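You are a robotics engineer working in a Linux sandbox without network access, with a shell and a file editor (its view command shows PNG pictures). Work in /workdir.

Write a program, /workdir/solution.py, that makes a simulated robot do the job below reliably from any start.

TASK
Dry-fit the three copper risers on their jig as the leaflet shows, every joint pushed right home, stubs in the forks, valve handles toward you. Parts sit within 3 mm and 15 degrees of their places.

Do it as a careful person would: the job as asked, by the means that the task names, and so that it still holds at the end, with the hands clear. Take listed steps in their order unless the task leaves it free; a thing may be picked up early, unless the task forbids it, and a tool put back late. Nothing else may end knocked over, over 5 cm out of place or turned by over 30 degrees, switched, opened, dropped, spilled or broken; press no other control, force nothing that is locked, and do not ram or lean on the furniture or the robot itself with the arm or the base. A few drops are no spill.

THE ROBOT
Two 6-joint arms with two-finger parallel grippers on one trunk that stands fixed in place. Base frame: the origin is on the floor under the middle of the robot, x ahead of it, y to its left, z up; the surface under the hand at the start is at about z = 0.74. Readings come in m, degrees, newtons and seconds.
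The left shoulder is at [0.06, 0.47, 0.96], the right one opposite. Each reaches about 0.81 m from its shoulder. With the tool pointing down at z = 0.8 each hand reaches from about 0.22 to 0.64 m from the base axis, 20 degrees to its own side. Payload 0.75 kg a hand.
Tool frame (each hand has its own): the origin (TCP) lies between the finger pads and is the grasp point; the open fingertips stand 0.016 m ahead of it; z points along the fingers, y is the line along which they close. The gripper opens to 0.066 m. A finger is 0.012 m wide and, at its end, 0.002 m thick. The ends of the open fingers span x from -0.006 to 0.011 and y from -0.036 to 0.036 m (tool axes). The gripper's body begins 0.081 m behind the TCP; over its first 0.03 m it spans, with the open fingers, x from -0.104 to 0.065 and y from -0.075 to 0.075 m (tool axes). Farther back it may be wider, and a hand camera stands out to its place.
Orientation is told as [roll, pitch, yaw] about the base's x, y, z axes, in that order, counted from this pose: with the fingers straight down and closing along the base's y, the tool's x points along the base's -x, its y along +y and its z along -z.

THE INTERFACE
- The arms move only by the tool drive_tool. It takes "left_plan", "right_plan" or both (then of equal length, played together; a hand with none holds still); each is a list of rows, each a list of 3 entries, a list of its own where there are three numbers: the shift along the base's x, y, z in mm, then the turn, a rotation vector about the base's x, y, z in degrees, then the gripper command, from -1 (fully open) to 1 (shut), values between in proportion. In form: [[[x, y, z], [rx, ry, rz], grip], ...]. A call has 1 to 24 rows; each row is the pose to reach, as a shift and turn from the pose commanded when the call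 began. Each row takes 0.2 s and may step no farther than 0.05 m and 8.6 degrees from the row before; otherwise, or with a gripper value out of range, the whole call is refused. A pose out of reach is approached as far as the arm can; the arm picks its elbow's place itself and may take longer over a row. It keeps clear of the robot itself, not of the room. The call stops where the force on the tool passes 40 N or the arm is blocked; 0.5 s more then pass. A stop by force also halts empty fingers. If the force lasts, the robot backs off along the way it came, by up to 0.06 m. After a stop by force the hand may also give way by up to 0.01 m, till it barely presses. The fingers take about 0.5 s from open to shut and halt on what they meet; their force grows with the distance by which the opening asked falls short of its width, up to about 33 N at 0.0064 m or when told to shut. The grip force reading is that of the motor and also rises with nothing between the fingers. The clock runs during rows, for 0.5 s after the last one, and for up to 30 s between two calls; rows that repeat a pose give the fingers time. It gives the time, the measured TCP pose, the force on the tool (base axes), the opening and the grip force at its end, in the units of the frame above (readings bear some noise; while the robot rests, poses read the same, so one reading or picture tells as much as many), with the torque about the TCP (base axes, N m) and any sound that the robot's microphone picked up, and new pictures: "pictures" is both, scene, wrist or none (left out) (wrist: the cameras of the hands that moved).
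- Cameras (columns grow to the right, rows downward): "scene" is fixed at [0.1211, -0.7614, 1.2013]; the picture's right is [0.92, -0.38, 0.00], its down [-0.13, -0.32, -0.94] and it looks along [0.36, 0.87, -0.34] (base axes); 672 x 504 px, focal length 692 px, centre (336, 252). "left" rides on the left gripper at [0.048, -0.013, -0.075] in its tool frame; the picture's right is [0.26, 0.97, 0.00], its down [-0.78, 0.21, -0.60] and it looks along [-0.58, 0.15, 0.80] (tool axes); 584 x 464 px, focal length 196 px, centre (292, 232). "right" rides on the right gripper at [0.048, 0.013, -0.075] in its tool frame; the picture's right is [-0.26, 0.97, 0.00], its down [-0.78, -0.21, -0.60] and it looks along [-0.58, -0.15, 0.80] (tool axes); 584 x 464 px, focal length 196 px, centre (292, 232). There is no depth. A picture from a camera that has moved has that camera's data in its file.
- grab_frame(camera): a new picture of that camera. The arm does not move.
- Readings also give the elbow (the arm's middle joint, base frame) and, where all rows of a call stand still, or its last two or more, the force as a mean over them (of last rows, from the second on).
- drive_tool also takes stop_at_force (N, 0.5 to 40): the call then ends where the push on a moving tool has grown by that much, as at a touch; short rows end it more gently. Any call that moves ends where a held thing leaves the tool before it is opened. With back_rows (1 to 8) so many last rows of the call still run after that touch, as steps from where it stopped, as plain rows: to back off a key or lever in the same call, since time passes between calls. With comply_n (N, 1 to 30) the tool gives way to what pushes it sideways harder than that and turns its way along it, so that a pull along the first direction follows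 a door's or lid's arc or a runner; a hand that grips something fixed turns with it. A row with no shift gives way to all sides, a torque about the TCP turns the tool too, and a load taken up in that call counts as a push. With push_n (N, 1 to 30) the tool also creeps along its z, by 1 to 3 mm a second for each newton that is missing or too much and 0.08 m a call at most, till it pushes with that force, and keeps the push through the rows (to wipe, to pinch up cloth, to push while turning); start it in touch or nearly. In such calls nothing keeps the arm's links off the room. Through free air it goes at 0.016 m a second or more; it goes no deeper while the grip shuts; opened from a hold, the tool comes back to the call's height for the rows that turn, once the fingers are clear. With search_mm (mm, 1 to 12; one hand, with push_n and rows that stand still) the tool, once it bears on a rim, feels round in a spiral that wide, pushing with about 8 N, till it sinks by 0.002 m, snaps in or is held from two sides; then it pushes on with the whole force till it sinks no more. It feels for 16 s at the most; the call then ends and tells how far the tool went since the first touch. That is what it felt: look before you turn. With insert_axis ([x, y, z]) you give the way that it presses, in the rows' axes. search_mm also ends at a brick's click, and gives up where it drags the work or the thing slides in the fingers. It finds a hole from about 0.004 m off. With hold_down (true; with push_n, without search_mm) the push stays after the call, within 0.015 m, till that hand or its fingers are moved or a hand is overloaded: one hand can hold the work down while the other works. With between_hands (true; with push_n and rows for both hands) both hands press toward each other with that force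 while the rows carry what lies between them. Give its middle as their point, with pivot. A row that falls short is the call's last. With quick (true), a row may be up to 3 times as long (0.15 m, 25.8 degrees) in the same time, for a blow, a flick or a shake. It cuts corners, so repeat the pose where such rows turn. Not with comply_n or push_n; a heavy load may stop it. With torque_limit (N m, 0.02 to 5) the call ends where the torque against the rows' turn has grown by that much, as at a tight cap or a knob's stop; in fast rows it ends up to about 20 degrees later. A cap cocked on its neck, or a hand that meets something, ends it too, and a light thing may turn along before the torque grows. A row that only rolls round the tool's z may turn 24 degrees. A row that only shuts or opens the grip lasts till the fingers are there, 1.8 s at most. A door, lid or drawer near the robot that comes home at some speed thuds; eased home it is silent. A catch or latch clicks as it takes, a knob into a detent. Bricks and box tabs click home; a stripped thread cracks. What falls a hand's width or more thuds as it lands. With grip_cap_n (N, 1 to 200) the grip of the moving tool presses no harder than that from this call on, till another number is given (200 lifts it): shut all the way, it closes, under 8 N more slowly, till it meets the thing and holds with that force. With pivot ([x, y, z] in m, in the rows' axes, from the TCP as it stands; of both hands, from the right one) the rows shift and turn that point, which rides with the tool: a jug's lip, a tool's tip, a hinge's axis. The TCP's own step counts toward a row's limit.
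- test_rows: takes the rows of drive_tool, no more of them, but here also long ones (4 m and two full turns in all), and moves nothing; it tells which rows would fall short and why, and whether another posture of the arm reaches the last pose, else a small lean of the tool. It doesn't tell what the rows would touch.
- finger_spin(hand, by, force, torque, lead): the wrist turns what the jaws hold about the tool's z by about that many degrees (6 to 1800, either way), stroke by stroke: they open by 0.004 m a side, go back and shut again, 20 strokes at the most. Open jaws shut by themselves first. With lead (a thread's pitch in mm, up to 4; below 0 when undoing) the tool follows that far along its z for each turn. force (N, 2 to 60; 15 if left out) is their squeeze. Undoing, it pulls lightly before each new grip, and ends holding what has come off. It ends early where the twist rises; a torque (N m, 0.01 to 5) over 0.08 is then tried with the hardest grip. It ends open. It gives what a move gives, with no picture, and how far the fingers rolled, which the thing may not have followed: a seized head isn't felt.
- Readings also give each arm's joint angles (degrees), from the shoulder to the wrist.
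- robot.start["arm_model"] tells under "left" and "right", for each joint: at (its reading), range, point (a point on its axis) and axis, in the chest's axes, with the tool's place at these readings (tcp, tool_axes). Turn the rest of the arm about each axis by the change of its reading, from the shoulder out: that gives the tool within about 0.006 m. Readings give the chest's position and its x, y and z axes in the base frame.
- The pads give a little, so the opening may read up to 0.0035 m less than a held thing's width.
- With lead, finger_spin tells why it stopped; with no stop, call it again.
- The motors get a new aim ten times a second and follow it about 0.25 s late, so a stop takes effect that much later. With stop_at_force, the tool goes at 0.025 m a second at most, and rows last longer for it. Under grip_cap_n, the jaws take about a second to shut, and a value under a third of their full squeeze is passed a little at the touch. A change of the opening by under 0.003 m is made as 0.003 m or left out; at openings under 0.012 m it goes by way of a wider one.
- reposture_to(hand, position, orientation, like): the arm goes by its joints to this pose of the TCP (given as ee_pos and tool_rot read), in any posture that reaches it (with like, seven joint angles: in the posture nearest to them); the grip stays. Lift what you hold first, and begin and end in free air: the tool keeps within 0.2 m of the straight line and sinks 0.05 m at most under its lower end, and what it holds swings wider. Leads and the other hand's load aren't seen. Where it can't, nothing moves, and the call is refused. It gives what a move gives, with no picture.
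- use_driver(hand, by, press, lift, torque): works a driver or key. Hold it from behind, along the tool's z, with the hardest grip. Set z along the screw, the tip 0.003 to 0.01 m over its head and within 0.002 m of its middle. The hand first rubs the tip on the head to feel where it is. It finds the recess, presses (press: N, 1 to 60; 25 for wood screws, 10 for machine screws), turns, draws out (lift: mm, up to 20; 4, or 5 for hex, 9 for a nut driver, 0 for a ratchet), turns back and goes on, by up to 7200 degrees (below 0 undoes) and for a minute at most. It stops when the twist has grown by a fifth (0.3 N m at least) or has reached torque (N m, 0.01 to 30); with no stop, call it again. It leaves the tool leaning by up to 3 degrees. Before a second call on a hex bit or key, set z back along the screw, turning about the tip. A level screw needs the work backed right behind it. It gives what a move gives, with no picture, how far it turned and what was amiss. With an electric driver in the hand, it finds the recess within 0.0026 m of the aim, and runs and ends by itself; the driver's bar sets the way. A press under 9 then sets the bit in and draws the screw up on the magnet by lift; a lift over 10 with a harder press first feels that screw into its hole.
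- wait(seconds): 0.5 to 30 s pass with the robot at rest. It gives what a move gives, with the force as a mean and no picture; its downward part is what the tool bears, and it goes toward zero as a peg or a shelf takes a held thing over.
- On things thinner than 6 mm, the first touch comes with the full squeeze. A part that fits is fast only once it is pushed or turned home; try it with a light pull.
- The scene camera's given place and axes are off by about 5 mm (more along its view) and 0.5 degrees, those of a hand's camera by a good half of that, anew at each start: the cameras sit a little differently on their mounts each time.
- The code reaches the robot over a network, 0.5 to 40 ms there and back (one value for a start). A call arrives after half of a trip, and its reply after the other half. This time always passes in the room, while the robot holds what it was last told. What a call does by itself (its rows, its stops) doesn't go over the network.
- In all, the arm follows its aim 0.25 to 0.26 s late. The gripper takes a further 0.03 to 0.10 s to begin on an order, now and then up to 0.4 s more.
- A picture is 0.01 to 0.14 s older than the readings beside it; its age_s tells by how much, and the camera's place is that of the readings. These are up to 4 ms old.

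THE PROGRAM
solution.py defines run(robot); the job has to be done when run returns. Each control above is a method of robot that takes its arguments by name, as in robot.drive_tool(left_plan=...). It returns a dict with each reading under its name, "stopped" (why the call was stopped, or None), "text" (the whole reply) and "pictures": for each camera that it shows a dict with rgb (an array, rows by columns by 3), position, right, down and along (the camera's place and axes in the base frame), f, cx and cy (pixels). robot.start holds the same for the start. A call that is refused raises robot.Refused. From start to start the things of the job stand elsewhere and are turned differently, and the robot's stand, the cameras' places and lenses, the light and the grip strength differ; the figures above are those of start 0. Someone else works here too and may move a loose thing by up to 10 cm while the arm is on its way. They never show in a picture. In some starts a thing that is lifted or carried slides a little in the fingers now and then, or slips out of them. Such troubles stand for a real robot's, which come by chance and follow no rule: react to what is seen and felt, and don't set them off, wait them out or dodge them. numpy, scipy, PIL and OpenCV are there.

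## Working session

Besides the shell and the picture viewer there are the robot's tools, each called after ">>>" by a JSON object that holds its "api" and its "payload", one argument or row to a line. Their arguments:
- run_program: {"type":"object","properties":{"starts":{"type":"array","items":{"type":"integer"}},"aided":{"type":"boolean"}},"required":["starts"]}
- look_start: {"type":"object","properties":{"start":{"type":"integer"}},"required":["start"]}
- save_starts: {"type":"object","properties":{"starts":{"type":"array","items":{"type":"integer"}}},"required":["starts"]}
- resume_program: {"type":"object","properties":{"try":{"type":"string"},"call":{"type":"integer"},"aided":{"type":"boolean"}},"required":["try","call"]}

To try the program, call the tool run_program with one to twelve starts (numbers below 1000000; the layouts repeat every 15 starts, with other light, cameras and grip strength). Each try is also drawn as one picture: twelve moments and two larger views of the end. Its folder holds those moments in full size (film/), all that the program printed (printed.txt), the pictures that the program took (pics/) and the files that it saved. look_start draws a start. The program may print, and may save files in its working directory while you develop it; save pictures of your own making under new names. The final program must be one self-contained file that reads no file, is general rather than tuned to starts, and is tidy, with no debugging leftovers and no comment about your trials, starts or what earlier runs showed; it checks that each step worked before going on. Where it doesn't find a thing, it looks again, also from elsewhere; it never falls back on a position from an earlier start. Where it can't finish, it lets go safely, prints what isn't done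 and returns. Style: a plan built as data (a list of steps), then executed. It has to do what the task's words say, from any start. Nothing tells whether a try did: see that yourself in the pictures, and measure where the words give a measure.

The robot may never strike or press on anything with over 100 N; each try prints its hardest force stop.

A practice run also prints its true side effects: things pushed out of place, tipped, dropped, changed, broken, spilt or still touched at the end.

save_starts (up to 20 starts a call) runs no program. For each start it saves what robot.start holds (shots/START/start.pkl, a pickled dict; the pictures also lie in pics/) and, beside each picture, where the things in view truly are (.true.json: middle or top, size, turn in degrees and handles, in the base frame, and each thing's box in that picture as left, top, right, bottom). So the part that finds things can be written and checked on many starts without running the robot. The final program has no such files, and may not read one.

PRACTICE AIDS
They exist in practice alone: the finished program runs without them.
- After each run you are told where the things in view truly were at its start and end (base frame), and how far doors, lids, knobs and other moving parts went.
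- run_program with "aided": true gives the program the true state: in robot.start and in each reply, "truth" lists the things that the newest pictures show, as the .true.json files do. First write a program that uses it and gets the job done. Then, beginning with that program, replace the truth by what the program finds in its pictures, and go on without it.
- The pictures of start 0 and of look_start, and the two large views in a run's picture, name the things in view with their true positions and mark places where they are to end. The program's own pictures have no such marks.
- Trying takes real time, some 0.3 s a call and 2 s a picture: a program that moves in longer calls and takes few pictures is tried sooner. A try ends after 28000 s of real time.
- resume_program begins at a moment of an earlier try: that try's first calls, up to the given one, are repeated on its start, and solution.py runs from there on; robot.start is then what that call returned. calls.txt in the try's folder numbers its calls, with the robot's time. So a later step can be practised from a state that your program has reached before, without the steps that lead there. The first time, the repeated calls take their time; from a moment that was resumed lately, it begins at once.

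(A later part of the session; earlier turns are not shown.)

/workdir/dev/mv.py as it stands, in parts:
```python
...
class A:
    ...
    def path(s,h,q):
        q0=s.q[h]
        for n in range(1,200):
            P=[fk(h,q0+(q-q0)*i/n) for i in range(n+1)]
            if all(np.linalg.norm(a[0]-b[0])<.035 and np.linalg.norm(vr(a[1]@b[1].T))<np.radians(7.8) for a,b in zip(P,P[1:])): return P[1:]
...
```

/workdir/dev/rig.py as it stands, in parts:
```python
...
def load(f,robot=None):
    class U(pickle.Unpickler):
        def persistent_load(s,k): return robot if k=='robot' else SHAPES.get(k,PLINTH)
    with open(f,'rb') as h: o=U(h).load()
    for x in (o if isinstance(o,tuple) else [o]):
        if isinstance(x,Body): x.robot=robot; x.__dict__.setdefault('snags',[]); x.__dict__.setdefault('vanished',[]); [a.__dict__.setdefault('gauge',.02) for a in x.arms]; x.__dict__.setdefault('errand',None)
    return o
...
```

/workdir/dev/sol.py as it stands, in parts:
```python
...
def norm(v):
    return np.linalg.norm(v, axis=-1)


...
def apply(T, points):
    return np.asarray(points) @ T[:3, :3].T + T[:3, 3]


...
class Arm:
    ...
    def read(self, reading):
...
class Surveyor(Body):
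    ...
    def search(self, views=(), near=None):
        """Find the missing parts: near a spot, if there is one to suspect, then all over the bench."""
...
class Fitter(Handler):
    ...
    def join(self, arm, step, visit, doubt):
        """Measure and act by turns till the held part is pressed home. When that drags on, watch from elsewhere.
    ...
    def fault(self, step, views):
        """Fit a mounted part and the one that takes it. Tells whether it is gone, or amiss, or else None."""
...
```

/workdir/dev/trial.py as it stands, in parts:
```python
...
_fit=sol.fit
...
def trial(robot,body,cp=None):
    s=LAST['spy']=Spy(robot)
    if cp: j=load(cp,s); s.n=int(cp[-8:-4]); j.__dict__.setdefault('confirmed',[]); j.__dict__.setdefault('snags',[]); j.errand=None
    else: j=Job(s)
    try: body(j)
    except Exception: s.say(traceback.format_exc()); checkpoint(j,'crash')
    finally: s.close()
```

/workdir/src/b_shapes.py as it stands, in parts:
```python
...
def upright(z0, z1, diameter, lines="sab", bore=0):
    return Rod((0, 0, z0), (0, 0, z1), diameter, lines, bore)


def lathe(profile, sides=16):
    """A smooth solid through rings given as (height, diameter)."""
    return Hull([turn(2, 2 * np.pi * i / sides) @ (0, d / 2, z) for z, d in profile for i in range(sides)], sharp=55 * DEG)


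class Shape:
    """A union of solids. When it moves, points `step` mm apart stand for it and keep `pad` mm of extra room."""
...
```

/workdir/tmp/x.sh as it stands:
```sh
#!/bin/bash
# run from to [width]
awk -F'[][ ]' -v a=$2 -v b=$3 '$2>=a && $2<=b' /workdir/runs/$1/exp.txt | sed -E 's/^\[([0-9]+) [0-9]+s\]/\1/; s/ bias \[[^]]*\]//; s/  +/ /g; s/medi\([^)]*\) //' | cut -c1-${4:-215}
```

```bash
cd /workdir && for s in 27 29 36 37 41; do echo == $s; grep -E "==|RECOVER|!!" runs/044_start$s/exp.txt | sed -E 's/ clock.*//; s/^\[([0-9]+) [0-9]+s\]/\1/; s/== //; s/ -> \[\]//; s/mount //' | cut -c1-110 | tr '\n' ';'; echo; done
```

```text
== 27
68 survey jig [596.3    7.54 755.86] missing [];116 cold medium tube;150 hot medium tube;182 return medium tube;240 cold tee;291 hot tee;334 return elbow;367 cold long tube;418 hot long tube;464 return long tube;500 cold cap;536 hot cap;575 return cap;611 cold short tube -> ['review'];623 review cold short tube -> ['refit'];647 refit cold short tube -> ['review'];653 review cold short tube;707 hot short tube;755 cold blue valve;805 hot red valve;835 cold arrester -> ['review'];852 review cold arrester -> ['refit'];880 refit cold arrester -> ['review'];897 review cold arrester -> ['refit'];949 refit cold arrester -> ['review'];956 review cold arrester;990 hot arrester;997 review cold cap;1005 review cold blue valve;1011 review cold arrester;1018 review hot cap;1034 review hot red valve;1043 review hot arrester;1051 review return cap;1051 RECOVER None None;1051 recovered, missing [];
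== 29
68 survey jig [592.67   3.41 756.44] missing [];109 cold medium tube;141 hot medium tube;188 return medium tube;234 cold tee;264 hot tee;315 return elbow;354 cold long tube;412 hot long tube;451 return long tube -> ['review'];458 review return long tube;502 cold cap;546 hot cap;581 return cap;613 cold short tube;645 hot short tube;690 cold blue valve;721 hot red valve;758 cold arrester;802 hot arrester;809 review cold cap;817 review cold blue valve;825 review cold arrester;832 review hot cap;840 review hot red valve;849 review hot arrester;858 review return cap;858 RECOVER None None;858 recovered, missing [];
== 36
92 survey jig [544.99   1.8  759.73] missing [];154 cold medium tube;188 hot medium tube;193 RECOVER a medium tube is not where it was ['work', 'mount', 'fetch', 'carry', 'take'];204 recovered, missing [];257 return medium tube;289 cold tee;320 hot tee;357 return elbow;401 cold long tube;455 hot long tube -> ['review'];463 review hot long tube;498 return long tube;548 cold cap;583 hot cap -> ['review'];592 review hot cap;675 return cap;713 cold short tube;754 hot short tube -> ['review'];762 review hot short tube;825 cold blue valve;859 hot red valve -> ['review'];868 review hot red valve;901 cold arrester;965 hot arrester -> ['review'];973 review hot arrester;983 review cold cap;993 review cold blue valve;1010 review cold arrester;1017 review hot cap;1025 review hot red valve;1033 review hot arrester;1042 review return cap;1042 RECOVER None None;1042 recovered, missing [];
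== 37
67 survey jig [547.54  -4.01 753.73] missing [];150 cold medium tube;186 hot medium tube;234 return medium tube;264 cold tee;294 hot tee;326 return elbow;363 cold long tube;422 hot long tube;461 return long tube;495 cold cap;543 hot cap;593 return cap -> ['review'];601 review return cap;632 cold short tube;663 hot short tube;710 cold blue valve;760 hot red valve;788 cold arrester;816 hot arrester;823 review cold cap;831 review cold blue valve;839 review cold arrester;846 review hot cap;854 review hot red valve;862 review hot arrester;879 review return cap -> ['refit'];900 refit return cap -> ['review'];916 review return cap;916 RECOVER None None;916 recovered, missing [];
== 41
67 survey jig [ 597.53 -100.48  757.51] missing [];97 RECOVER a long tube is not where it was ['work', 'mount', 'fetch', 'take_stock'];106 recovered, missing [];139 cold medium tube;141 RECOVER the left arm finds no clear way ['work', 'mount', 'fetch', 'take', 'approach', 'go'];141 recovered, missing [];142 RECOVER the left arm finds no clear way ['work', 'mount', 'fetch', 'take', 'approach', 'go'];142 recovered, missing [];179 hot medium tube;212 return medium tube;263 cold tee -> ['review'];280 review cold tee -> ['refit'];302 refit cold tee -> ['review'];311 review cold tee;371 hot tee;404 return elbow;437 cold long tube;475 hot long tube;475 RECOVER a long tube lies where no hand can take it ['work', 'mount', 'fetch', 'next_move'];487 recovered, missing [];487 RECOVER a long tube lies where no hand can take it ['work', 'mount', 'fetch', 'next_move'];498 recovered, missing [];498 RECOVER a long tube lies where no hand can take it ['work', 'mount', 'fetch', 'next_move'];508 recovered, missing [];508 RECOVER a long tube lies where no hand can take it ['work', 'mount', 'fetch', 'next_move'];518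 recovered, missing [];518 RECOVER a long tube lies where no hand can take it ['work', 'mount', 'fetch', 'next_move'];528 recovered, missing [];576 return long tube;629 cold cap;679 hot cap;713 return cap;746 cold short tube;807 hot short tube -> ['review'];824 review hot short tube;854 cold blue valve;889 hot red valve;922 cold arrester;951 hot arrester;958 review cold cap;967 review cold blue valve;976 review cold arrester;995 review hot cap -> ['refit'];1068 refit hot cap -> ['review'];1076 review hot cap;1084 review hot red valve;1094 review hot arrester;1103 review return cap;1103 RECOVER None None;1103 recovered, missing [];
```

```bash
cd /workdir && tmp/x.sh 044_start41 576 630 235; tmp/x.sh 044_start41 952 1076 235 | grep -vE "push|hover"
```

```text
576 fault None 0.67 0.73 elbo[1.3 -0.0 -0.3|-1 1 0] long[1.0 -0.1 -0.4|0 -1 1] rel 0.5 elbo(586,-179,836 t90 y91) long(533,-180,845 t89 y91)
576 == mount return long tube -> [] clock 1300 cpu 207 mem 511
576 take cap@[-261, 219] R c5.0 hold[0, 0, 11] d12 az110/t50/r0 > az14/t42/r-162
581 sight True 0.71 [-0.5 0.7 -0.7] [ 0. -0. 0.] [336.9 120.2 745.2] cap(335,119,747 t0 y3)
586 width 0.0166
589 watch d146 axis92 own72
591 meas [ 1.7 -0.8 26.9] tilt 1 0.69 0.68 slip [ 0.2 -0.2 0.7] [ 0. -0. 0.] long[-0.7 0.1 -0.2|-0 -1 -0] tee(587,-100,845 t0 y-91) long(535,-100,845 t90 y88) cap(467,-101,846 t90 y90)
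592 hover [18.5 0.1]
594 meas [-0.3 -0.2 18.3] tilt 1 0.69 0.67 slip [ 0.2 -0. 0.6] [ 0. -0. 0.] long[-0.6 0.2 -0.1|-0 -1 -0] cap(475,-100,844 t91 y91) tee(587,-100,845 t0 y-91) long(535,-100,845 t90 y88)
594 hover [18.3 0.3]
595 push to 7.7 0.5N -> 8.4 aside 0.7 [-4.9, -5.4, 1.7]
597 meas [ 0.4 0.2 11.3] tilt 1 0.72 0.45 slip [ 0.5 -0.2 0.6] [ 0. -0. 0.] long[2.6 -0.4 -0.2|-0 -1 -0] cap(485,-100,844 t92 y90) tee(589,-100,845 t1 y-90) long(536,-100,845 t91 y86)
599 hover [16.1 1.1]
601 meas [ 0.5 0.8 15.2] tilt 0 0.70 0.65 slip [0.3 0.2 0.4] [ 0. -0. 0.] long[-1.8 -0.4 -0.4|-0 -0 -0] tee(587,-100,845 t1 y-90) cap(477,-99,845 t91 y90) long(534,-100,845 t91 y88)
605 hover [15.4 1. ]
606 push to 7.7 0.5N -> 7.1 aside 1.6 [-0.5, -0.1, 0.2]
608 meas [-0.1 -0.3 12.4] tilt 1 0.59 0.52 slip [0.4 0.4 0.2] [ 0. -0. 0.] long[3.3 -0.9 -0.2|-0 -0 1] tee(588,-100,845 t1 y-89) cap(485,-101,845 t90 y89) long(536,-101,845 t91 y89)
609 hover [17.1 0.7]
611 meas [ 0.4 1.7 18.5] tilt 1 0.71 0.67 slip [0.3 0.2 0.3] [ 0. -0. 0.] long[-0.6 -1.0 0.0|-0 -1 1] tee(587,-100,845 t0 y-89) cap(475,-100,845 t91 y90) long(535,-101,845 t90 y90)
612 hover [18. 0.7]
613 push to 7.7 0.5N -> 6.7 aside 0.1 [-1.2, -0.5, 2.4]
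615 meas [ 0.1 -0.1 8.3] tilt 1 0.71 0.49 slip [0.4 0.2 0.3] [0. 1. 0.] long[1.1 -0.9 -0.3|0 -0 1] tee(587,-100,845 t0 y-89) cap(487,-102,845 t91 y91) long(535,-101,845 t90 y89)
616 push to 3.7 2.5N -> 0.8 aside 2.9 [2.3, 4.0, -2.6]
617 push to -2.7 2.5N -> -3.7 aside 2.2 [-2.2, 1.5, -2.3]
618 push to -7.3 2.5N -> -3.6 aside 1.9 [-7.9, -4.0, 1.9]
620 lay [ 1.3 -0.5 -0.4]
622 meas [ 0.1 0.2 -1.8] tilt 1 0.54 0.52 slip [-0.2 0. 1. ] [0. 2. 0.] long[-0.3 -0.5 -0.1|-0 -2 -0] tee(588,-100,845 t1 y-90) cap(495,-101,845 t91 y91) long(537,-100,845 t90 y88)
624 lay [ 1.3 -0.2 -0. ]
629 fault None 0.66 0.42 long[0.9 -0.7 -0.5|0 -1 1] cap[-1.0 -1.1 -1.0|-0 1 2] rel 1.9 cap(492,-101,844 t91 y91) tee(588,-100,845 t1 y-89) long(536,-101,845 t91 y89)
629 == mount cold cap -> [] clock 1386 cpu 214 mem 511
629 take cap@[26, -262] R c6.8 hold[0, 0, 11] d12 az-50/t40/r-0 > az-5/t50/r172
958 fault None 0.69 0.46 long[-0.7 -0.4 0.2|-0 -0 -0] cap[-1.5 -0.6 -0.4|-0 -2 -0] rel 0.8 tee(587,-100,845 t0 y-90) cap(490,-100,845 t90 y90) long(535,-100,845 t90 y90) shor(595,-100,879 t0 y-4)
958 == review cold cap -> [] clock 2012 cpu 264 mem 511
967 fault None 0.79 0.74 shor[0.6 -0.1 -0.7|-2 1 -0] blue[0.4 0.4 0.0|-0 -1 -1] rel 0.9 tee(587,-100,845 t0 y-90) cap(490,-100,845 t90 y90) long(535,-100,845 t90 y90) shor(595,-100,879 t0 y-4)
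967 == review cold blue valve -> [] clock 2039 cpu 267 mem 511
976 fault None 0.71 0.52 blue[0.1 0.5 -0.4|-0 -1 -2] arre[-0.8 0.6 0.4|-1 -1 -2] rel 0.7 tee(587,-100,845 t0 y-90) cap(490,-100,845 t90 y90) long(535,-100,845 t90 y90) shor(595,-100,879 t0 y-4)
976 == review cold arrester -> [] clock 2065 cpu 269 mem 511
985 fault amiss 0.77 0.29 long[0.0 -0.8 -0.2|0 0 0] cap[0.0 0.0 0.0|0 0 0] rel 0.0 tee(587,-20,845 t180 y90) long(534,-20,845 t90 y91) cap(488,-21,845 t91 y91) shor(595,-20,879 t0 y155) red (584,-20,914 t0 y-90) arre(594,-20,966 t0 y-7
995 fault amiss 0.67 0.42 long[0.2 -0.5 -0.1|-0 -0 -1] cap[-3.0 -0.4 -0.6|-0 -2 -1] rel 3.2 tee(587,-20,845 t180 y90) long(534,-20,845 t90 y91) cap(488,-21,845 t91 y91) shor(595,-20,879 t0 y155) red (584,-20,914 t0 y-90) arre(594,-20,9
995 == review hot cap -> ['refit'] clock 2120 cpu 271 mem 511
1002 watch d118 axis78 own105
1004 meas [-0.1 -0. 4.8] tilt 1 0.67 0.36 slip [-2.3 0. -1.1] [ 0. -3. -1.] long[0.3 0.2 0.9|0 1 -0] tee(587,-20,845 t180 y90) long(534,-20,846 t91 y95) cap(489,-20,847 t91 y90) shor(595,-19,879 t0 y155) red (584,-19,914 t0 y-90) arre(
1014 lay [-2.5 0.8 -0.1]
1016 meas [-0.1 0.1 4.6] tilt 1 0.71 0.49 slip [-2.6 0.1 -3. ] [-1. -4. 1.] long[0.8 -0.0 0.9|0 1 -0] tee(587,-20,845 t179 y90) long(535,-20,845 t91 y92) cap(490,-19,846 t90 y89) shor(595,-21,879 t1 y154) red (583,-21,914 t1 y-91) arre
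1024 lay [-2.3 0.6 0.4]
1026 meas [-0.1 -0. 3.3] tilt 1 0.67 0.53 slip [-2.4 0.1 -4.2] [-1. -5. 1.] long[0.4 0.2 0.8|0 1 -0] tee(588,-20,845 t179 y90) long(536,-20,845 t90 y88) cap(491,-19,845 t90 y89) shor(597,-20,879 t1 y154) red (586,-20,914 t0 y-91) arre(
1036 lay [-2.6 -0. 0.8]
1038 meas [-0.1 -0.1 2.9] tilt 1 0.66 0.55 slip [-2.3 0.1 -4.6] [-1. -6. 2.] long[0.1 0.4 0.7|-0 1 1] tee(588,-19,845 t179 y90) long(536,-19,845 t90 y89) cap(491,-20,845 t91 y90) shor(596,-19,879 t1 y155) red (585,-18,914 t1 y-90) arre
1046 lay [-1.2 -0.1 0.6]
1048 meas [-0.1 -0.1 1.8] tilt 1 0.61 0.50 slip [-2.3 0. -4.9] [-1. -8. 1.] long[0.1 0.6 0.6|-0 1 1] cap(492,-20,844 t91 y90) tee(589,-19,845 t179 y91) long(537,-19,845 t89 y88) shor(597,-18,880 t1 y155) red (586,-17,914 t1 y-90) arre(
1058 lay [-1.9 -0.8 -0.2]
1060 meas [-0. -0. 0.8] tilt 1 0.68 0.61 slip [-1.6 -0. -6.3] [ -0. -10. 0.] long[-1.2 -0.4 0.6|-0 1 1] tee(588,-19,845 t179 y91) long(536,-20,845 t90 y90) cap(492,-21,845 t89 y90) shor(596,-19,879 t1 y155) red (585,-19,914 t1 y-90) ar
1063 lay [-0.6 0.8 0.2]
1068 fault amiss 0.70 0.64 long[0.7 0.5 0.3|0 0 -1] cap[-1.9 1.3 0.2|-0 2 1] rel 2.6 tee(587,-20,845 t180 y90) long(535,-19,845 t90 y90) cap(492,-19,845 t90 y90) shor(595,-20,879 t0 y154) red (584,-19,914 t0 y-91) arre(594,-19,966 t1 y
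1068 == refit hot cap -> ['review'] clock 2297 cpu 281 mem 511
1076 fault None 0.77 0.65 long[0.0 0.0 -0.1|0 1 -1] cap[-1.7 0.6 0.2|0 1 2] rel 1.7 tee(587,-20,845 t180 y90) long(535,-19,845 t90 y90) cap(492,-19,845 t90 y90) shor(595,-20,879 t0 y154) red (584,-19,914 t0 y-91) arre(594,-19,966 t1 y-
1076 == review hot cap -> [] clock 2321 cpu 283 mem 511
```

```bash
cd /workdir && tmp/x.sh 044_start36 402 463 235; tmp/x.sh 044_start36 549 592 235;  tmp/x.sh 044_start36 1011 1017 235
```

```text
405 sight True 0.62 [-0.1 0.5 0.6] [0. 0. 1.] [ 442.9 -188.6 755.9] long(442,-190,754 t90 y0)
408 width 0.0146
414 set down
414 take long tube@[-190, -19] L c5.4 hold[0, 0, 54] d12 az-40/t20/r-180 > az1/t20/r-180
420 sight True 0.64 [-1.6 -0.4 0. ] [ 0. 0. -1.] [354.4 -19.1 749.1] long(355,-19,748 t90 y50)
423 width 0.0146
426 watch d159 axis80 own67
428 meas [27. -0.4 18. ] tilt 4 0.56 0.63 slip [ 1.6 -0.8 -0.1] [ 0. 1. -1.] tee[0.2 -0.5 -1.0|-1 0 1] tee(537,80,845 t0 y-88) long(469,80,871 t90 y-65)
429 hover [17.2 0.5]
430 hover [18.4 0.8]
432 meas [-0.1 0.1 18.1] tilt 3 0.57 0.65 slip [ 1.8 -0.3 1. ] [ 1. -0. 0.] tee[0.5 0.0 -0.9|-1 -0 1] tee(537,80,845 t0 y-88) long(467,82,848 t87 y-170)
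432 hover [18.1 0.1]
433 push to 7.2 0.5N -> 8.9 aside 0.4 [-7.0, 6.7, 2.5]
435 meas [-1.3 0.1 10.6] tilt 1 0.39 0.63 slip [ 1.9 -0.4 0.6] [ 1. -0. 0.] tee[1.9 -0.2 -0.6|-1 3 2] tee(540,80,846 t2 y-89) long(476,79,847 t88 y-129)
437 hover [16.1 0.8]
439 meas [-0.5 -0.8 16.3] tilt 2 0.59 0.67 slip [ 1.9 -0.4 0.4] [1. 0. 0.] tee[0.2 0.2 -0.9|-1 0 -2] tee(537,80,845 t0 y-91) long(469,80,846 t88 y-160)
439 hover [16.3 0.9]
440 push to 7.0 0.5N -> 9.1 aside 0.8 [0.2, -2.4, 0.9]
442 meas [-0.8 0.1 9.8] tilt 2 0.42 0.62 slip [ 2.6 -0.6 -0.3] [ 1. 1. -0.] tee[1.7 -0.4 -0.1|-2 3 -1] tee(540,80,846 t2 y-90) long(477,79,847 t88 y-114)
443 push to 4.6 2.5N -> 1.2 aside 1.6 [4.1, -7.9, -2.5]
444 push to -2.4 2.5N -> -4.6 aside 1.9 [-8.8, 5.3, -0.1]
445 push to -8.2 2.5N -> -6.6 aside 2.0 [-9.6, 4.4, 3.9]
447 lay [1.2 0.1 1. ]
449 meas [0.5 0.1 0.5] tilt 3 0.51 0.60 slip [ 1.6 -1.2 0.3] [ 1. 0. -1.] tee[0.8 0.6 -0.3|-1 0 -0] long(486,80,845 t91 y-46) tee(537,81,846 t1 y-90)
450 lay [ 0.9 0.6 -0.1]
455 fault amiss 0.53 0.66 tee[1.2 -0.4 -2.2|-5 2 -3] long[0.4 0.6 -2.3|0 0 0] rel 0.8 tee(538,81,845 t1 y-90) long(486,80,845 t91 y-66)
455 == mount hot long tube -> ['review'] clock 1049 cpu 195 mem 565
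463 fault None 0.55 0.65 tee[1.2 0.3 -1.0|-0 0 -2] long[0.7 -0.0 -0.4|0 -0 0] rel 0.5 tee(538,81,845 t1 y-90) long(486,80,845 t91 y-66)
463 == review hot long tube -> [] clock 1072 cpu 197 mem 565
463 take long tube@[-54, -190] R c6.2 hold[0, 0, 54] d12 az89/t9/r-180 > az1/t10/r-180
554 sight True 0.61 [ 0.3 -0.2 0. ] [ 0. -0. 0.] [424.6 63.4 748.7] cap(425,62,747 t0 y7)
557 width 0.0166
560 watch d138 axis94 own71
562 meas [ 2. -0.3 29.4] tilt 1 0.56 0.53 slip [-0.7 0.4 -0.1] [ 0. 0. -0.] long[1.0 0.6 -0.6|0 -1 -0] tee(538,81,845 t1 y-90) long(486,80,845 t91 y-66) cap(415,81,846 t90 y89)
563 hover [17.9 0.9]
565 meas [ 0.2 0.7 18.1] tilt 0 0.55 0.47 slip [-1.1 0.1 -0.1] [ 0. -0. -0.] long[0.9 0.5 -0.3|0 -0 0] tee(538,81,845 t1 y-90) long(486,80,845 t91 y-66) cap(426,81,845 t91 y87)
565 hover [18.1 0.8]
566 push to 8.6 0.5N -> 9.3 aside 1.0 [-1.2, 0.3, 0.2]
568 meas [-0.1 0. 9.4] tilt 2 0.50 0.37 slip [-0.2 1.9 -1.4] [ 0. 1. -0.] long[1.1 0.4 0.1|0 1 1] tee(537,80,845 t0 y-91) long(485,81,845 t90 y-6) cap(435,82,845 t90 y88)
569 push to 4.8 2.5N -> 4.3 aside 1.0 [-2.2, 0.1, -1.3]
570 push to 0.8 2.5N -> 1.4 aside 0.8 [-5.7, 4.1, 2.9]
571 push to -2.2 2.5N -> -4.2 aside 2.1 [-3.7, 1.3, 1.2]
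572 push to -7.7 2.5N -> -4.9 aside 4.4 [-4.0, -1.9, -1.1]
573 lay [ 0.9 -0.2 -0.7]
575 meas [-0.1 0.1 -1. ] tilt 1 0.47 0.43 slip [ 0. 1.8 -1.9] [0. 2. 0.] long[-0.2 0.1 -0.0|-0 -0 1] cap(445,82,844 t91 y86) long(486,81,845 t91 y0) tee(538,80,846 t1 y-91)
578 lay [-0.1 -0.7 -0.6]
583 fault amiss 0.49 0.32 long[2.6 -0.2 0.0|-0 -0 1] cap[0.0 0.0 0.0|0 0 0] rel 2.5 cap(444,81,844 t91 y88) tee(537,80,845 t0 y-91) long(485,81,845 t91 y0)
583 == mount hot cap -> ['review'] clock 1304 cpu 218 mem 565
592 fault None 0.63 0.61 long[0.1 0.2 -0.6|-0 -0 -0] cap[0.7 0.9 -1.2|0 0 -0] rel -0.6 cap(444,81,844 t91 y88) tee(537,80,845 t0 y-91) long(485,81,845 t91 y0)
592 == review hot cap -> [] clock 1328 cpu 219 mem 565
592 take cap@[-190, 71] R c5.0 hold[0, 0, 11] d12 az80/t50/r-0 > az-7/t41/r171
1017 fault None 0.62 0.47 long[-1.3 -0.1 0.0|-0 0 -1] cap[-1.5 0.3 0.1|-0 2 -0] rel 0.2 tee(537,80,845 t0 y-90) long(482,80,845 t90 y-101) cap(441,81,845 t90 y90) shor(545,80,879 t0 y-151) red (533,80,914 t1 y-89) arre(544,79,966 t1 y-
1017 == review hot cap -> [] clock 2178 cpu 289 mem 565
```

```bash
cd /workdir && cat tmp/hist.py; cat > tmp/creep.py <<'E'
import sys,pickle,re,numpy as np
for run in sys.argv[1:]:
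    log=pickle.load(open(f'/workdir/runs/{run}/log.pkl','rb')); L=open(f'/workdir/runs/{run}/exp.txt').read().split('\n')
    jig=[float(x) for x in re.search(r'jig \[ *([-\d.]+) +([-\d.]+)',[l for l in L if 'survey jig' in l][0]).groups()]
    x0=round((jig[0]-545)/50)*50+545; y0=round(jig[1]/50)*50
    marks=[(int(m.group(1)),m.group(2)) for l in L if (m:=re.match(r'\[(\d+) \d+s\] == ((mount|refit) .*?) ->',l))]
    print(run)
    for r,y in (('cold',0),('hot',80),('return',-80)):
        out=[];last=None
        for n,tag in marks+[(len(log),'end')]:
            T=next(x[2]['truth'] for x in log[:n][::-1] if x[2].get('truth'))
            g=lambda k:next((t['centre'][0]*1e3-x0 for t in T if any(w in t['name'] for w in k) and abs(t['centre'][1]*1e3-y0-y)<10 and t['centre'][2]>.82),None)
            a,b,c=g(('tee','elbow')),g(('long',)),g(('end cap',))
            if c is None or b is None or a is None: continue
            v=(round(a+(9.7 if y<0 else 8.2)),round(b+(63.3 if y<0 else 59.8)),round(c+(104.4 if y<0 else 100.9)))
            if v!=last: out.append(f"{tag.replace('mount ','')[:14]}{v}"); last=v
        print('  ',r,' '.join(out))
E
python3 tmp/creep.py 044_start27 044_start29 044_start36 044_start37 044_start41 042_start16 042_start24 042_start26 040_start2 040_start3 040_start5
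```

```text
"truth changes of parts on a riser, call by call"
import sys,pickle,numpy as np
log=pickle.load(open(f'/workdir/runs/{sys.argv[1]}/log.pkl','rb')); a,b=int(sys.argv[2]),int(sys.argv[3]); y=float(sys.argv[4]); last=None
for i in range(a-1,min(b,len(log))):
    n,k,r=log[i]
    if not r.get('truth'): continue
    T=sorted([t for t in r['truth'] if abs(t['centre'][1]*1e3-y)<35 and t['centre'][2]>.785 and t['centre'][0]>.4],key=lambda t:t['name'])
    s=' '.join(f"{t['name'].replace('bright ','').replace('copper ','')[:5]}({t['centre'][0]*1e3:.0f},{t['centre'][1]*1e3:.0f},{t['centre'][2]*1e3:.0f} t{t['tilt']})" for t in T)
    h=[x[:-5] for x in k if x.endswith('plan')]
    if s!=last: print(i+1,n[:4],h,*[(np.array(r[x+'_ee_pos'])*1e3).round(1).tolist()+r[x+'_tool_rot'] for x in h[:1]],s)
    last=s
044_start27
   cold cold cap(1, 1, 1) refit cold sho(0, 0, 0) cold arrester(0, 0, -1) refit cold arr(0, -1, -1)
   hot hot cap(1, 1, 1) hot short tube(0, 0, -1) hot red valve(0, 0, 0)
   return return cap(2, 2, 2)
044_start29
   cold cold cap(1, 1, 0) cold short tub(0, -1, -1)
   hot hot cap(1, 1, 0) hot short tube(0, 0, -1) hot red valve(0, 0, 0) hot arrester(0, -2, -2)
   return return cap(2, 1, 1)
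044_start36
   cold cold cap(0, 0, -1) cold blue valv(0, 0, 0) cold arrester(0, -1, -1)
   hot hot cap(0, 0, 0) hot short tube(0, -2, -2) hot arrester(0, -3, -3)
   return return cap(2, 1, 1)
044_start37
   cold cold cap(1, 1, 0) cold short tub(0, 0, -1)
   hot hot cap(1, 1, 0) hot short tube(0, 0, -1)
   return return cap(2, 1, 1)
044_start41
   cold cold cap(1, 1, -2) cold short tub(0, 0, -3) cold arrester(0, 0, -4)
   hot hot cap(1, 1, 1) hot short tube(0, -1, -6) hot red valve(0, -1, -5) hot arrester(0, -1, -6) refit hot cap(0, 0, -2)
   return return cap(1, 1, 1)
042_start16
   cold cold cap(1, 1, 1) cold short tub(0, -1, -1)
   hot hot cap(1, 1, 1) hot red valve(0, 0, 0) hot arrester(0, -1, -2)
   return return cap(1, 1, 1)
042_start24
   cold cold cap(0, 1, 0) cold short tub(0, -1, -1)
   hot hot cap(1, 1, 0) hot short tube(0, -1, -2)
   return return cap(1, 1, 0)
042_start26
   cold cold cap(0, 0, 0)
   hot hot cap(0, 0, 0)
   return return cap(1, 1, 1)
040_start2
   cold 
   hot 
   return 
040_start3
   cold cold cap(1, 2, 1) cold short tub(0, 1, 0) cold blue valv(0, 1, 1) cold arrester(0, 0, 0) refit cold arr(1, 1, 0) refit cold arr(1, 1, 1)
   hot hot cap(1, 1, 1) hot short tube(1, 0, 0) hot red valve(0, 1, 0) hot arrester(0, 0, 0)
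   return return cap(2, -2, -2) refit return c(0, -1, -1)
040_start5
   cold cold cap(1, 1, 1) cold short tub(1, 0, 0) cold blue valv(0, 1, 1) cold arrester(0, 0, 0)
   hot hot cap(1, 1, 1) hot short tube(1, 0, 0) hot red valve(0, 1, 0) hot arrester(0, 0, 0)
   return return cap(1, 1, 1)
```

```bash
cd /workdir && cat tmp/cat.py; python3 tmp/cat.py 1300 runs/044_start41/0958_g.jpg runs/044_start36/1017_g.jpg
```

```text
import sys,cv2,numpy as np
W=int(sys.argv[1]); ims=[cv2.imread(f) for f in sys.argv[2:]]; H=min(i.shape[0] for i in ims); H=min(H,480)
ims=[cv2.resize(i,None,fx=H/i.shape[0],fy=H/i.shape[0],interpolation=cv2.INTER_AREA) for i in ims]
for i,f in zip(ims,sys.argv[2:]): cv2.putText(i,f.split('/')[-1][:12],(5,20),0,.7,(255,255,255),2)
rows=[np.hstack(ims[i:i+W]) for i in range(0,len(ims),W)]; w=max(r.shape[1] for r in rows)
cv2.imwrite('/workdir/tmp/m.png',np.vstack([np.pad(r,((0,0),(0,w-r.shape[1]),(0,0))) for r in rows]))
```

View /workdir/tmp/m.png

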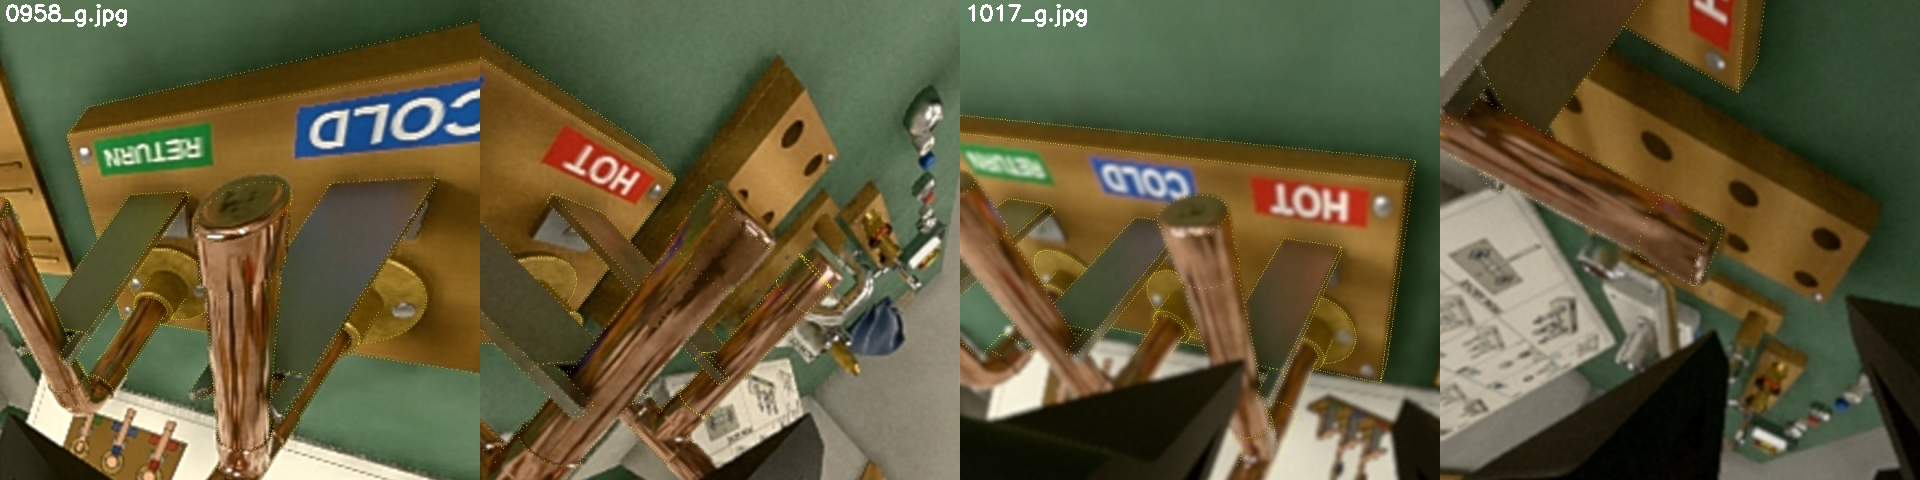

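```bash
cd /workdir && cat > tmp/u5.py <<'E'
import sys; sys.path.insert(0,'/workdir/dev')
from trial import *
import trial
models={'old':[upright(0,14.5,SLEEVE)],
 'a':[upright(0,13.3,SLEEVE),upright(13.3,14.5,15,'b')],
 'b':[upright(0,13.3,SLEEVE)],
 'c':[upright(0,13.3,SLEEVE,'sa'),lathe([(12.5,17.2),(13.3,17.1),(14.1,16.4),(14.5,15)],24)],
 'd':[upright(0,12.8,SLEEVE),upright(12.8,14.5,14.4,'b')]}
E={m:[] for m in models}
for run in sys.argv[1:]:
  for f in sorted(glob.glob(f'/workdir/runs/{run}/fits/*fault.pkl')):
    V,things,loose,a,k,seen=load(f)
    cap=list(loose)[1]
    if cap.name!='cap': continue
    jig=[t for t in things if t.name=='jig'][0]; p=jig.T[:3,3]/MM; J=np.array([round((p[0]-545)/50)*50+545,round(p[1]/50)*50,758])
    T=[np.array(t['centre'])/MM-J for t in seen if 'cap' in t['name']]; nom=apply(inv(jig.T),cap.middle)/MM
    t=min(T,key=lambda t:norm(t-nom))
    if norm(t-nom)>9: continue
    for v in V: v.rgb=cv2.imdecode(v.rgb,1)
    start=[x.T for x in [*V,*loose]]
    for m,s in models.items():
        for x,S in zip([*V,*loose],start): x.T=S
        cap.shape=Shape(*s)
        for _ in range(3): sh=trial._fit(V,things,loose,*a,**k)[cap]
        E[m].append([*(apply(inv(jig.T)@cap.T,(0,0,7.25*MM))/MM-t),sh,t[0]-nom[0]])
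for m,e in E.items():
    e=np.array(e); ok=e[:,3]>.35; print(m,len(e),ok.sum(),'mean',e[ok].mean(0).round(2),'sd',e[ok].std(0).round(2),'slope',np.polyfit(e[ok,4],e[ok,0],1).round(2))
print(np.array([[E['old'][i][4]]+[E[m][i][0] for m in E] for i in range(len(E['old']))]).round(1).T)
E
(OMP_NUM_THREADS=1 python3 tmp/u5.py 044_start27 044_start29 044_start36 042_start16 > tmp/o1.txt 2>&1 &  OMP_NUM_THREADS=1 python3 tmp/u5.py 044_start37 044_start41 042_start24 042_start26 040_start3 > tmp/o2.txt 2>&1; wait); cat tmp/o1.txt tmp/o2.txt
```

```text
old 26 26 mean [ 0.43 -0.01  0.76  0.54  0.14] sd [0.74 0.58 0.5  0.05 1.42] slope [-0.42  0.49]
a 26 26 mean [-0.11 -0.05  0.69  0.53  0.14] sd [0.59 0.5  0.4  0.05 1.42] slope [-0.27 -0.07]
b 26 26 mean [-0.3  -0.04  0.78  0.52  0.14] sd [0.72 0.43 0.49 0.07 1.42] slope [-0.37 -0.25]
c 26 26 mean [-0.04 -0.02  0.76  0.53  0.14] sd [0.45 0.42 0.3  0.05 1.42] slope [-0.18 -0.02]
d 26 26 mean [-0.22 -0.08  0.69  0.53  0.14] sd [0.49 0.46 0.39 0.04 1.42] slope [-0.22 -0.19]
[[ 0.8  0.8  2.4 -1.2 -0.2  2.4 -0.1 -0.1  1.3 -1.1 -2.1  1.3 -1.2 -0.2 -0.2  1.3 -1.2 -3.2  1.3  0.9  0.9  1.4 -1.1 -2.1  1.4  1.4]
 [-0.7  0.1 -0.8  1.5  0.5 -0.9  0.5  1.   0.3  0.6  1.6  0.3  1.1  0.7  0.9  0.2  1.1  1.6  0.4  0.7  0.7 -0.6  0.3  1.  -0.  -1. ]
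 [-0.6 -0.9 -1.   0.5  0.1 -1.2  0.4  0.3  0.3 -0.   0.7 -0.3  0.2  0.1 -0.2 -0.2  0.1  0.9  0.   0.5  0.3 -0.7 -0.5  0.2 -0.3 -1.6]
 [-0.5 -0.5 -2.2  0.9  0.3 -2.1  0.4  0.1 -1.  -0.1  0.2 -0.4  0.7 -0.1 -0.6 -0.7 -0.5  0.4 -0.5 -0.2  0.2 -1.1 -0.1  0.5 -0.2 -0.4]
 [-0.6 -0.5 -0.2  0.6 -0.  -1.3  0.3  0.5  0.2  0.1  0.8 -0.2  0.1  0.2 -0.5  0.  -0.   0.3  0.3  0.2  0.4 -0.8 -0.2  0.1 -0.3 -0.5]
 [-0.6 -0.6 -0.9  0.4 -0.1 -1.2  0.3  0.4 -0.2 -0.1  0.7 -0.7  0.2  0.1 -0.3 -1.1 -0.3  0.   0.1  0.3  0.3 -0.8 -0.4  0.1 -0.5 -0.6]]
old 36 36 mean [ 0.46 -0.07  0.66  0.57 -0.47] sd [0.54 0.39 0.58 0.06 1.91] slope [-0.09  0.42]
a 36 36 mean [-0.   -0.01  0.68  0.58 -0.47] sd [0.49 0.36 0.6  0.07 1.91] slope [-0.03 -0.01]
b 36 36 mean [-0.13 -0.02  0.73  0.56 -0.47] sd [0.57 0.38 0.58 0.07 1.91] slope [-0.02 -0.14]
c 36 35 mean [ 0.17 -0.01  0.63  0.57 -0.44] sd [1.   0.42 0.58 0.07 1.93] slope [-0.25  0.06]
d 36 36 mean [-0.08 -0.05  0.7   0.55 -0.47] sd [0.48 0.41 0.56 0.07 1.91] slope [-0.05 -0.11]
[[-0.2 -0.2  1.3  1.3 -1.2 -1.2  1.3  1.3  1.3  1.3  1.3 -2.2  0.8  1.3 -4.2 -6.2 -6.2 -2.2 -2.2  1.3 -0.1 -0.2  0.4 -0.2 -0.2  1.3  0.9  0.9 -1.7 -1.7 -1.7 -0.7 -0.7 -0.1 -0.1 -0.7]
 [ 0.6  0.3  0.7  1.   1.3  0.   0.8  1.1  0.2  0.6  0.3  0.4  0.1  0.9  1.4  1.5  1.6  0.3  0.4  0.4  0.  -0.6  0.9 -0.2  0.3  0.3  0.8 -0.2 -0.1  0.1 -0.3  1.1  0.2  0.6 -0.2 -0. ]
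 [-0.3 -0.2  0.4  0.6  0.3 -0.7  0.3  0.6 -0.2  0.5  0.2  0.1 -0.2  0.4  0.6  0.8  0.8 -0.1 -0.1  0.1  0.  -0.9  0.8 -0.5  0.1 -0.1  0.1 -0.3 -0.8 -0.5 -1.2  0.4 -0.2 -0.2 -0.6 -0.5]
 [-0.3 -0.2 -0.2  0.   0.4 -1.1  0.5  0.6 -0.4 -0.4  0.2 -0.1 -0.3  0.2 -0.1  0.9  0.5 -0.  -0.1  0.4 -0.2 -0.9  0.8 -0.7  0.  -0.2 -0.3 -0.1 -1.1 -0.8 -1.9  0.9 -0.1 -0.1 -0.3 -0.2]
 [-0.1  0.2  0.1  0.7  0.5 -1.   0.3  0.8  0.1  0.2 -0.1 -0.  -0.3  0.5  1.   0.9  5.3 -0.2 -0.3  0.2  0.1 -0.9  0.8 -0.5 -0.2 -0.3 -0.  -0.2 -0.8 -0.1 -0.1  0.6 -0.1 -0.1 -0.5 -0.3]
 [-0.  -0.2  0.1  0.5 -0.2 -1.1  0.2  0.6 -0.4 -0.  -0.2 -0.2 -0.2  0.2  1.   0.7  0.7 -0.3 -0.4 -0.1  0.1 -0.9  0.8 -0.5 -0.  -0.3 -0.  -0.2 -1.1 -0.6  0.   0.3  0.  -0.3 -0.6 -0.4]]
```

```bash
cd /workdir && tmp/x.sh 044_start39 94 262 200 | grep -vE "search done" | head -120
```

```text
94 set down
94 take medium tube@[-138, 172] R c12.8 hold[0, 0, 52] d12 az60/t50/r-180 > az65/t50/r180
99 sight True 0.75 [ 1.5 2.1 -0.4] [ 0. -0. 0.] [508.6 118.9 778.3] medi(508,122,778 t0 y90)
103 width 0.0151
104 !! ['stopped in row 1 (right hand): the held thing left the tool; the commanded pose is now the measured one']
104 RECOVER stopped in row 1 (right hand): the held thing left the tool; the commanded pose is now the measured one ['work', 'mount', 'bring', 'go', 'move', 'play']
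121 == recovered, missing [] clock 307 cpu 36 mem 446
121 take medium tube@[-89, 218] L c12.4 hold[0, 0, 45] d2 az-1/t30/r180 > az-70/t30/r-180 STAGE[-200, 10, 14]
126 sight True 0.56 [-0.2 -0.9 -0.1] [-0. -0. 0.] [555.8 161.8 778.5] medi(556,168,778 t0 y90)
129 width 0.0146
136 set down
136 take medium tube@[-201, 10] R c12.2 hold[0, 0, 38] d2 az109/t60/r-0 > az-1/t60/r-0
141 sight True 0.86 [-0. -0.1 0.5] [-0. 0. -0.] [442.9 -43.9 774. ] medi(445,-42,772 t0 y23)
148 width 0.0144
152 watch d211 axis64 own71
154 meas [ 3.7 5.5 52. ] tilt 1 0.58 0.46 slip [-4. 1.6 0.7] [-0. -3. 0.] flan[0.0 -0.2 0.4|0 -0 0] medi(649,-46,843 t1 y-85)
164 hover [41.7 8.8]
166 meas None 0.58 0.24 slip [-4.8 1.3 0.8] [ 1. -3. -1.] flan[-0.0 -0.2 0.4|0 -0 0] medi(645,-43,833 t2 y-87)
168 meas [ 2.1 6.5 44.4] tilt 4 0.56 0.33 slip [-7.2 -0.7 0.6] [ 2. -6. -3.] flan[0.0 -0.2 0.5|0 0 0] medi(645,-43,833 t2 y-87)
178 hover [42.6 5.5]
180 meas [-1.7 5.6 42.7] tilt 6 0.56 0.38 slip [-6.6 -1. -0.5] [ 3. -3. -4.] flan[-0.0 -0.2 0.5|-0 0 0] medi(642,-45,831 t5 y-88)
190 hover [47.4 13.1]
193 watch d208 axis73 own70
195 meas [ 2.5 11. 47.9] tilt 1 0.53 0.42 slip [-7.2 -2.3 0. ] [ 3. -5. -4.] flan[0.1 0.2 0.4|-0 0 -0] medi(644,-38,836 t5 y-86)
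205 hover [46.7 12.3]
207 meas [ 2.4 12.1 47.1] tilt 1 0.55 0.39 slip [-7.1 -2.2 -0.3] [ 3. -6. -4.] flan[0.0 0.2 0.4|-0 0 -0] medi(644,-37,835 t5 y-86)
217 hover [44.7 9.6]
219 meas [ 2.8 8.7 46.7] tilt 1 0.53 0.40 slip [-9.6 -2.5 -1. ] [ 4. -8. -5.] flan[-0.0 0.2 0.3|0 0 -0] medi(645,-40,832 t6 y-87)
229 hover [46.8 11.5]
231 meas [ 1.3 11.7 47.5] tilt 2 0.51 0.40 slip [-9.9 -2.3 -1.4] [ 4. -10. -4.] flan[0.1 0.2 0.3|0 0 -0] medi(644,-37,833 t7 y-85)
236 !! ['right hand out of reach, approached as far as the arm can: row 12 (row 12: joint 2 at its end (1 is at the shoulder); short by 0.004 m and 0.0 degrees)']
238 meas [ 5. 13.1 82.8] tilt 3 0.54 0.39 slip [-11.5 -1.3 0.5] [ 3. -13. -3.] flan[0.0 -0.3 0.2|0 0 0] medi(646,-38,867 t11 y-86)
239 !! ['right hand out of reach, approached as far as the arm can: row 9 (row 9: joint 2 at its end (1 is at the shoulder); short by 0.008 m and 1.0 degrees)']
241 meas None 0.52 0.25 slip [-11.9 -0.5 -3.4] [ 3. -11. -3.] flan[0.1 -0.1 0.3|0 0 0] medi(648,-45,828 t9 y-86)
242 watch d216 axis68 own66
244 meas None 0.53 0.20 slip [-13.8 3.9 -3.3] [ 1. -10. -1.] flan[-0.0 -0.0 0.0|0 -0 0] medi(648,-45,828 t9 y-86)
246 meas None 0.55 0.27 slip [-17.9 4.9 -2.8] [ 1. -7. 0.] flan[-0.0 -0.0 0.0|0 0 0] medi(648,-45,828 t9 y-86)
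247 watch d211 axis74 own69
249 meas [10.6 11.6 53.2] tilt 5 0.59 0.46 slip [-20.7 5.8 -2.8] [ 1. -11. -0.] flan[0.0 -0.0 0.1|-0 0 -0] medi(648,-45,828 t9 y-86)
250 !! ['right hand out of reach, approached as far as the arm can: row 8 (row 8: joint 2 at its end (1 is at the shoulder); short by 0.01 m and 1.0 degrees)']
252 meas [13.8 10.8 54.7] tilt 4 0.56 0.54 slip [-20.5 5.7 -0.6] [ 1. -10. -1.] flan[0.1 0.0 0.1|-0 0 -0] medi(649,-45,831 t6 y-85)
253 !! ['right hand out of reach, approached as far as the arm can: row 6 (row 6: joint 2 at its end (1 is at the shoulder); short by 0.008 m and 1.0 degrees)']
255 meas [16. 11.1 54.8] tilt 5 0.57 0.53 slip [-20.8 5.6 1.3] [ 2. -10. -1.] flan[0.0 -0.0 0.1|-0 0 -0] medi(650,-45,832 t5 y-85)
256 !! ['stopped in row 6 (right hand): the force on the tool passed its limit at 40 N (the readings are from after the stop); the commanded pose is now the measured one']
258 meas [14.3 10.1 54.6] tilt 5 0.59 0.57 slip [-21.2 5.6 1.5] [ 2. -10. 0.] flan[0.0 -0.0 0.1|-0 0 -0] medi(648,-46,831 t5 y-84)
```

```bash
cd /workdir && grep -E "take|RECOVER|search done|==|UNDONE|!!|sight" runs/044_start39/exp.txt | awk -F'[][ ]' '$2>=100' | sed -E "s/'(cap|long|tee|elbo|shor|blue|red |arre)\[[^]]*\]',? ?//g; s/^\[([0-9]+) [0-9]+s\]/\1/" | cut -c1-190 | grep -v "out of reach" | head -70; python3 - <<'E'
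import pickle
log=pickle.load(open('/workdir/runs/044_start39/log.pkl','rb')); last=None
for i,(n,k,r) in enumerate(log):
    if r.get('truth'):
        s=[(t['centre'],t['tilt'],t['yaw']) for t in r['truth'] if 'medium' in t['name'] and (t['centre'][2]<.772 or t['tilt']>30)]
        s=str([([round(x*1e2) for x in c],round(t/10)*10) for c,t,y in sorted(s)])
        if s!=last: print(i+1,s)
        last=s
E
```

```text
104    !! ['stopped in row 1 (right hand): the held thing left the tool; the commanded pose is now the measured one']
104 RECOVER stopped in row 1 (right hand): the held thing left the tool; the commanded pose is now the measured one ['work', 'mount', 'bring', 'go', 'move', 'play']
121 search done, missing [] ['medi[556, 163, 779]', 'medi[604, 116, 779]', 'medi[596, -184, 750]']
121 == recovered, missing [] clock 307 cpu 36 mem 446
121 take medium tube@[-89, 218] L c12.4 hold[0, 0, 45] d2 az-1/t30/r180 > az-70/t30/r-180 STAGE[-200, 10, 14]
126   sight True 0.56 [-0.2 -0.9 -0.1] [-0. -0.  0.] [555.8 161.8 778.5] medi(556,168,778 t0 y90)
136 take medium tube@[-201, 10] R c12.2 hold[0, 0, 38] d2 az109/t60/r-0 > az-1/t60/r-0
141   sight True 0.86 [-0.  -0.1  0.5] [-0.  0. -0.] [442.9 -43.9 774. ] medi(445,-42,772 t0 y23)
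256    !! ['stopped in row 6 (right hand): the force on the tool passed its limit at 40 N (the readings are from after the stop); the commanded pose is now the measured one']
352 == mount cold medium tube -> ['review'] clock 822 cpu 72 mem 446
367 == review cold medium tube -> ['refit'] clock 869 cpu 76 mem 446
368 RECOVER the right arm finds no clear way ['work', 'refit', 'approach', 'go']
368 == recovered, missing [] clock 875 cpu 89 mem 446
385 == refit cold medium tube -> ['mount', 'review'] clock 939 cpu 93 mem 446
385 take medium tube@[-41, 172] L c12.5 hold[0, 0, 45] d2 az-0/t50/r0 > az-21/t50/r0 STAGE[-200, 10, 14]
390   sight True 0.59 [ 3.7 -1.   2.2] [-1.  0.  0.] [607.5 115.5 780.8] medi(604,122,778 t0 y90)
400 take medium tube@[-199, 10] R c12.3 hold[0, 0, 52] d12 az-1/t50/r180 > az65/t50/r180
406   sight True 0.72 [-3.3  2.7 -0.3] [0. 0. 0.] [441.4 -42.2 773.3] medi(443,-39,772 t0 y69)
468 == mount cold medium tube -> [] clock 1144 cpu 114 mem 446
476 == review cold medium tube -> [] clock 1170 cpu 116 mem 446
476 RECOVER a medium tube lies where no hand can take it ['work', 'mount', 'fetch', 'next_move']
488 search done, missing ['medium tube', 'medium tube'] []
488 == recovered, missing ['medium tube', 'medium tube'] clock 1456 cpu 794 mem 446
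488 RECOVER no medium tube is to be found ['work', 'mount', 'fetch', 'next_move']
555 search done, missing [] ['medi[771, -118, 751]', 'medi[609, -215, 775]']
555 == recovered, missing [] clock 1643 cpu 826 mem 446
555 take medium tube@[-33, -159] R c7.4 hold[0, 0, 24] d2 az76/t41/r-15 > az-1/t50/r180 STAGE[-200, 10, 14]
558   sight False 0.03 [ 1.  -0.8  0.1] [ 0. -0.  1.] [ 609.7 -215.6  774.9] medi(645,-50,800 t0 y129)
558 RECOVER a medium tube is not where it was ['work', 'mount', 'fetch', 'carry', 'take']
568 search done, missing [] ['medi[771, -118, 751]', 'medi[441, -267, 749]']
568 == recovered, missing [] clock 1680 cpu 838 mem 446
568 take medium tube@[-201, -213] R c11.0 hold[0, 0, 52] d12 az-48/t10/r-89 > az-101/t0/r-180 STAGE[-200, 10, -10]
571   sight False 0.07 [ 2.7 -1.   0.1] [ 0. -0. -3.] [ 442.4 -267.1  749.4] medi(645,-50,800 t0 y129)
571 RECOVER a medium tube is not where it was ['work', 'mount', 'fetch', 'carry', 'take']
582 search done, missing [] ['medi[771, -118, 751]', 'medi[656, 113, 780]']
582 == recovered, missing [] clock 1721 cpu 849 mem 446
582 take medium tube@[11, 169] L c8.2 hold[0, 0, 52] d12 az-11/t60/r-0 > az-66/t60/r0
586   sight False 0.00 [ 0. -0.  0.] [ 0. -0.  0.] [656.5 112.9 779.6] medi(517,145,768 t90 y161)
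586 RECOVER a medium tube is not where it was ['work', 'mount', 'fetch', 'take']
639 search done, missing [] ['medi[771, -118, 751]', 'medi[573, -80, 767]']
639 == recovered, missing [] clock 1882 cpu 885 mem 446
639 take medium tube@[-70, -25] R c11.5 hold[0, 0, 52] d12 az-1/t20/r-91 > az-101/t0/r-180 STAGE[-200, 10, -10]
642   sight True 0.52 [-3.2 -0.9  0.1] [-0. -0. -0.] [570.  -81.3 767.5] medi(645,-50,800 t0 y129)
655 take medium tube@[-197, 15] L c8.9 hold[0, 0, 45] d12 az-101/t20/r-180 > az-66/t70/r0
660   sight False 0.01 [ 2.3 -0.5  0. ] [-0.  0.  1.] [448.1 -39.8 749. ] medi(517,145,768 t90 y161)
660 RECOVER a medium tube is not where it was ['work', 'mount', 'fetch', 'take']
679 search done, missing [] ['medi[771, -118, 751]', 'medi[654, 162, 779]']
679 == recovered, missing [] clock 2022 cpu 919 mem 446
679 take medium tube@[8, 218] L c8.4 hold[0, 0, 52] d12 az9/t60/r-0 > az-66/t60/r0
682   sight False 0.02 [-0.1 -0.2 -0.2] [ 0. -0.  0.] [653.5 161.5 779.3] medi(517,145,768 t90 y161)
682 RECOVER a medium tube is not where it was ['work', 'mount', 'fetch', 'take']
737 search done, missing [] ['medi[771, -118, 751]', 'medi[506, 320, 774]']
737 == recovered, missing [] clock 2192 cpu 956 mem 446
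737 RECOVER a medium tube lies where no hand can take it ['work', 'mount', 'fetch', 'next_move']
749 search done, missing [] ['medi[506, 320, 774]', 'medi[772, -117, 751]']
749 == recovered, missing [] clock 2253 cpu 984 mem 446
749 RECOVER None None
749 == recovered, missing [] clock 2253 cpu 986 mem 446
749 UNDONE ['mount medium tube of the hot riser', 'mount medium tube of the return riser', 'mount tee of the cold riser', 'mount tee of the hot riser', 'mount elbow of the return riser', 'mo
1 []
104 [([52, 14, 78], 40)]
128 [([52, 14, 77], 90)]
130 [([51, 6, 86], 60), ([52, 14, 77], 90)]
131 [([52, 14, 77], 90)]
352 [([52, 14, 77], 90), ([77, -11, 75], 90)]
414 [([52, 14, 77], 90), ([52, 0, 95], 70), ([77, -11, 75], 90)]
415 [([52, 14, 77], 90), ([77, -11, 75], 90)]
```

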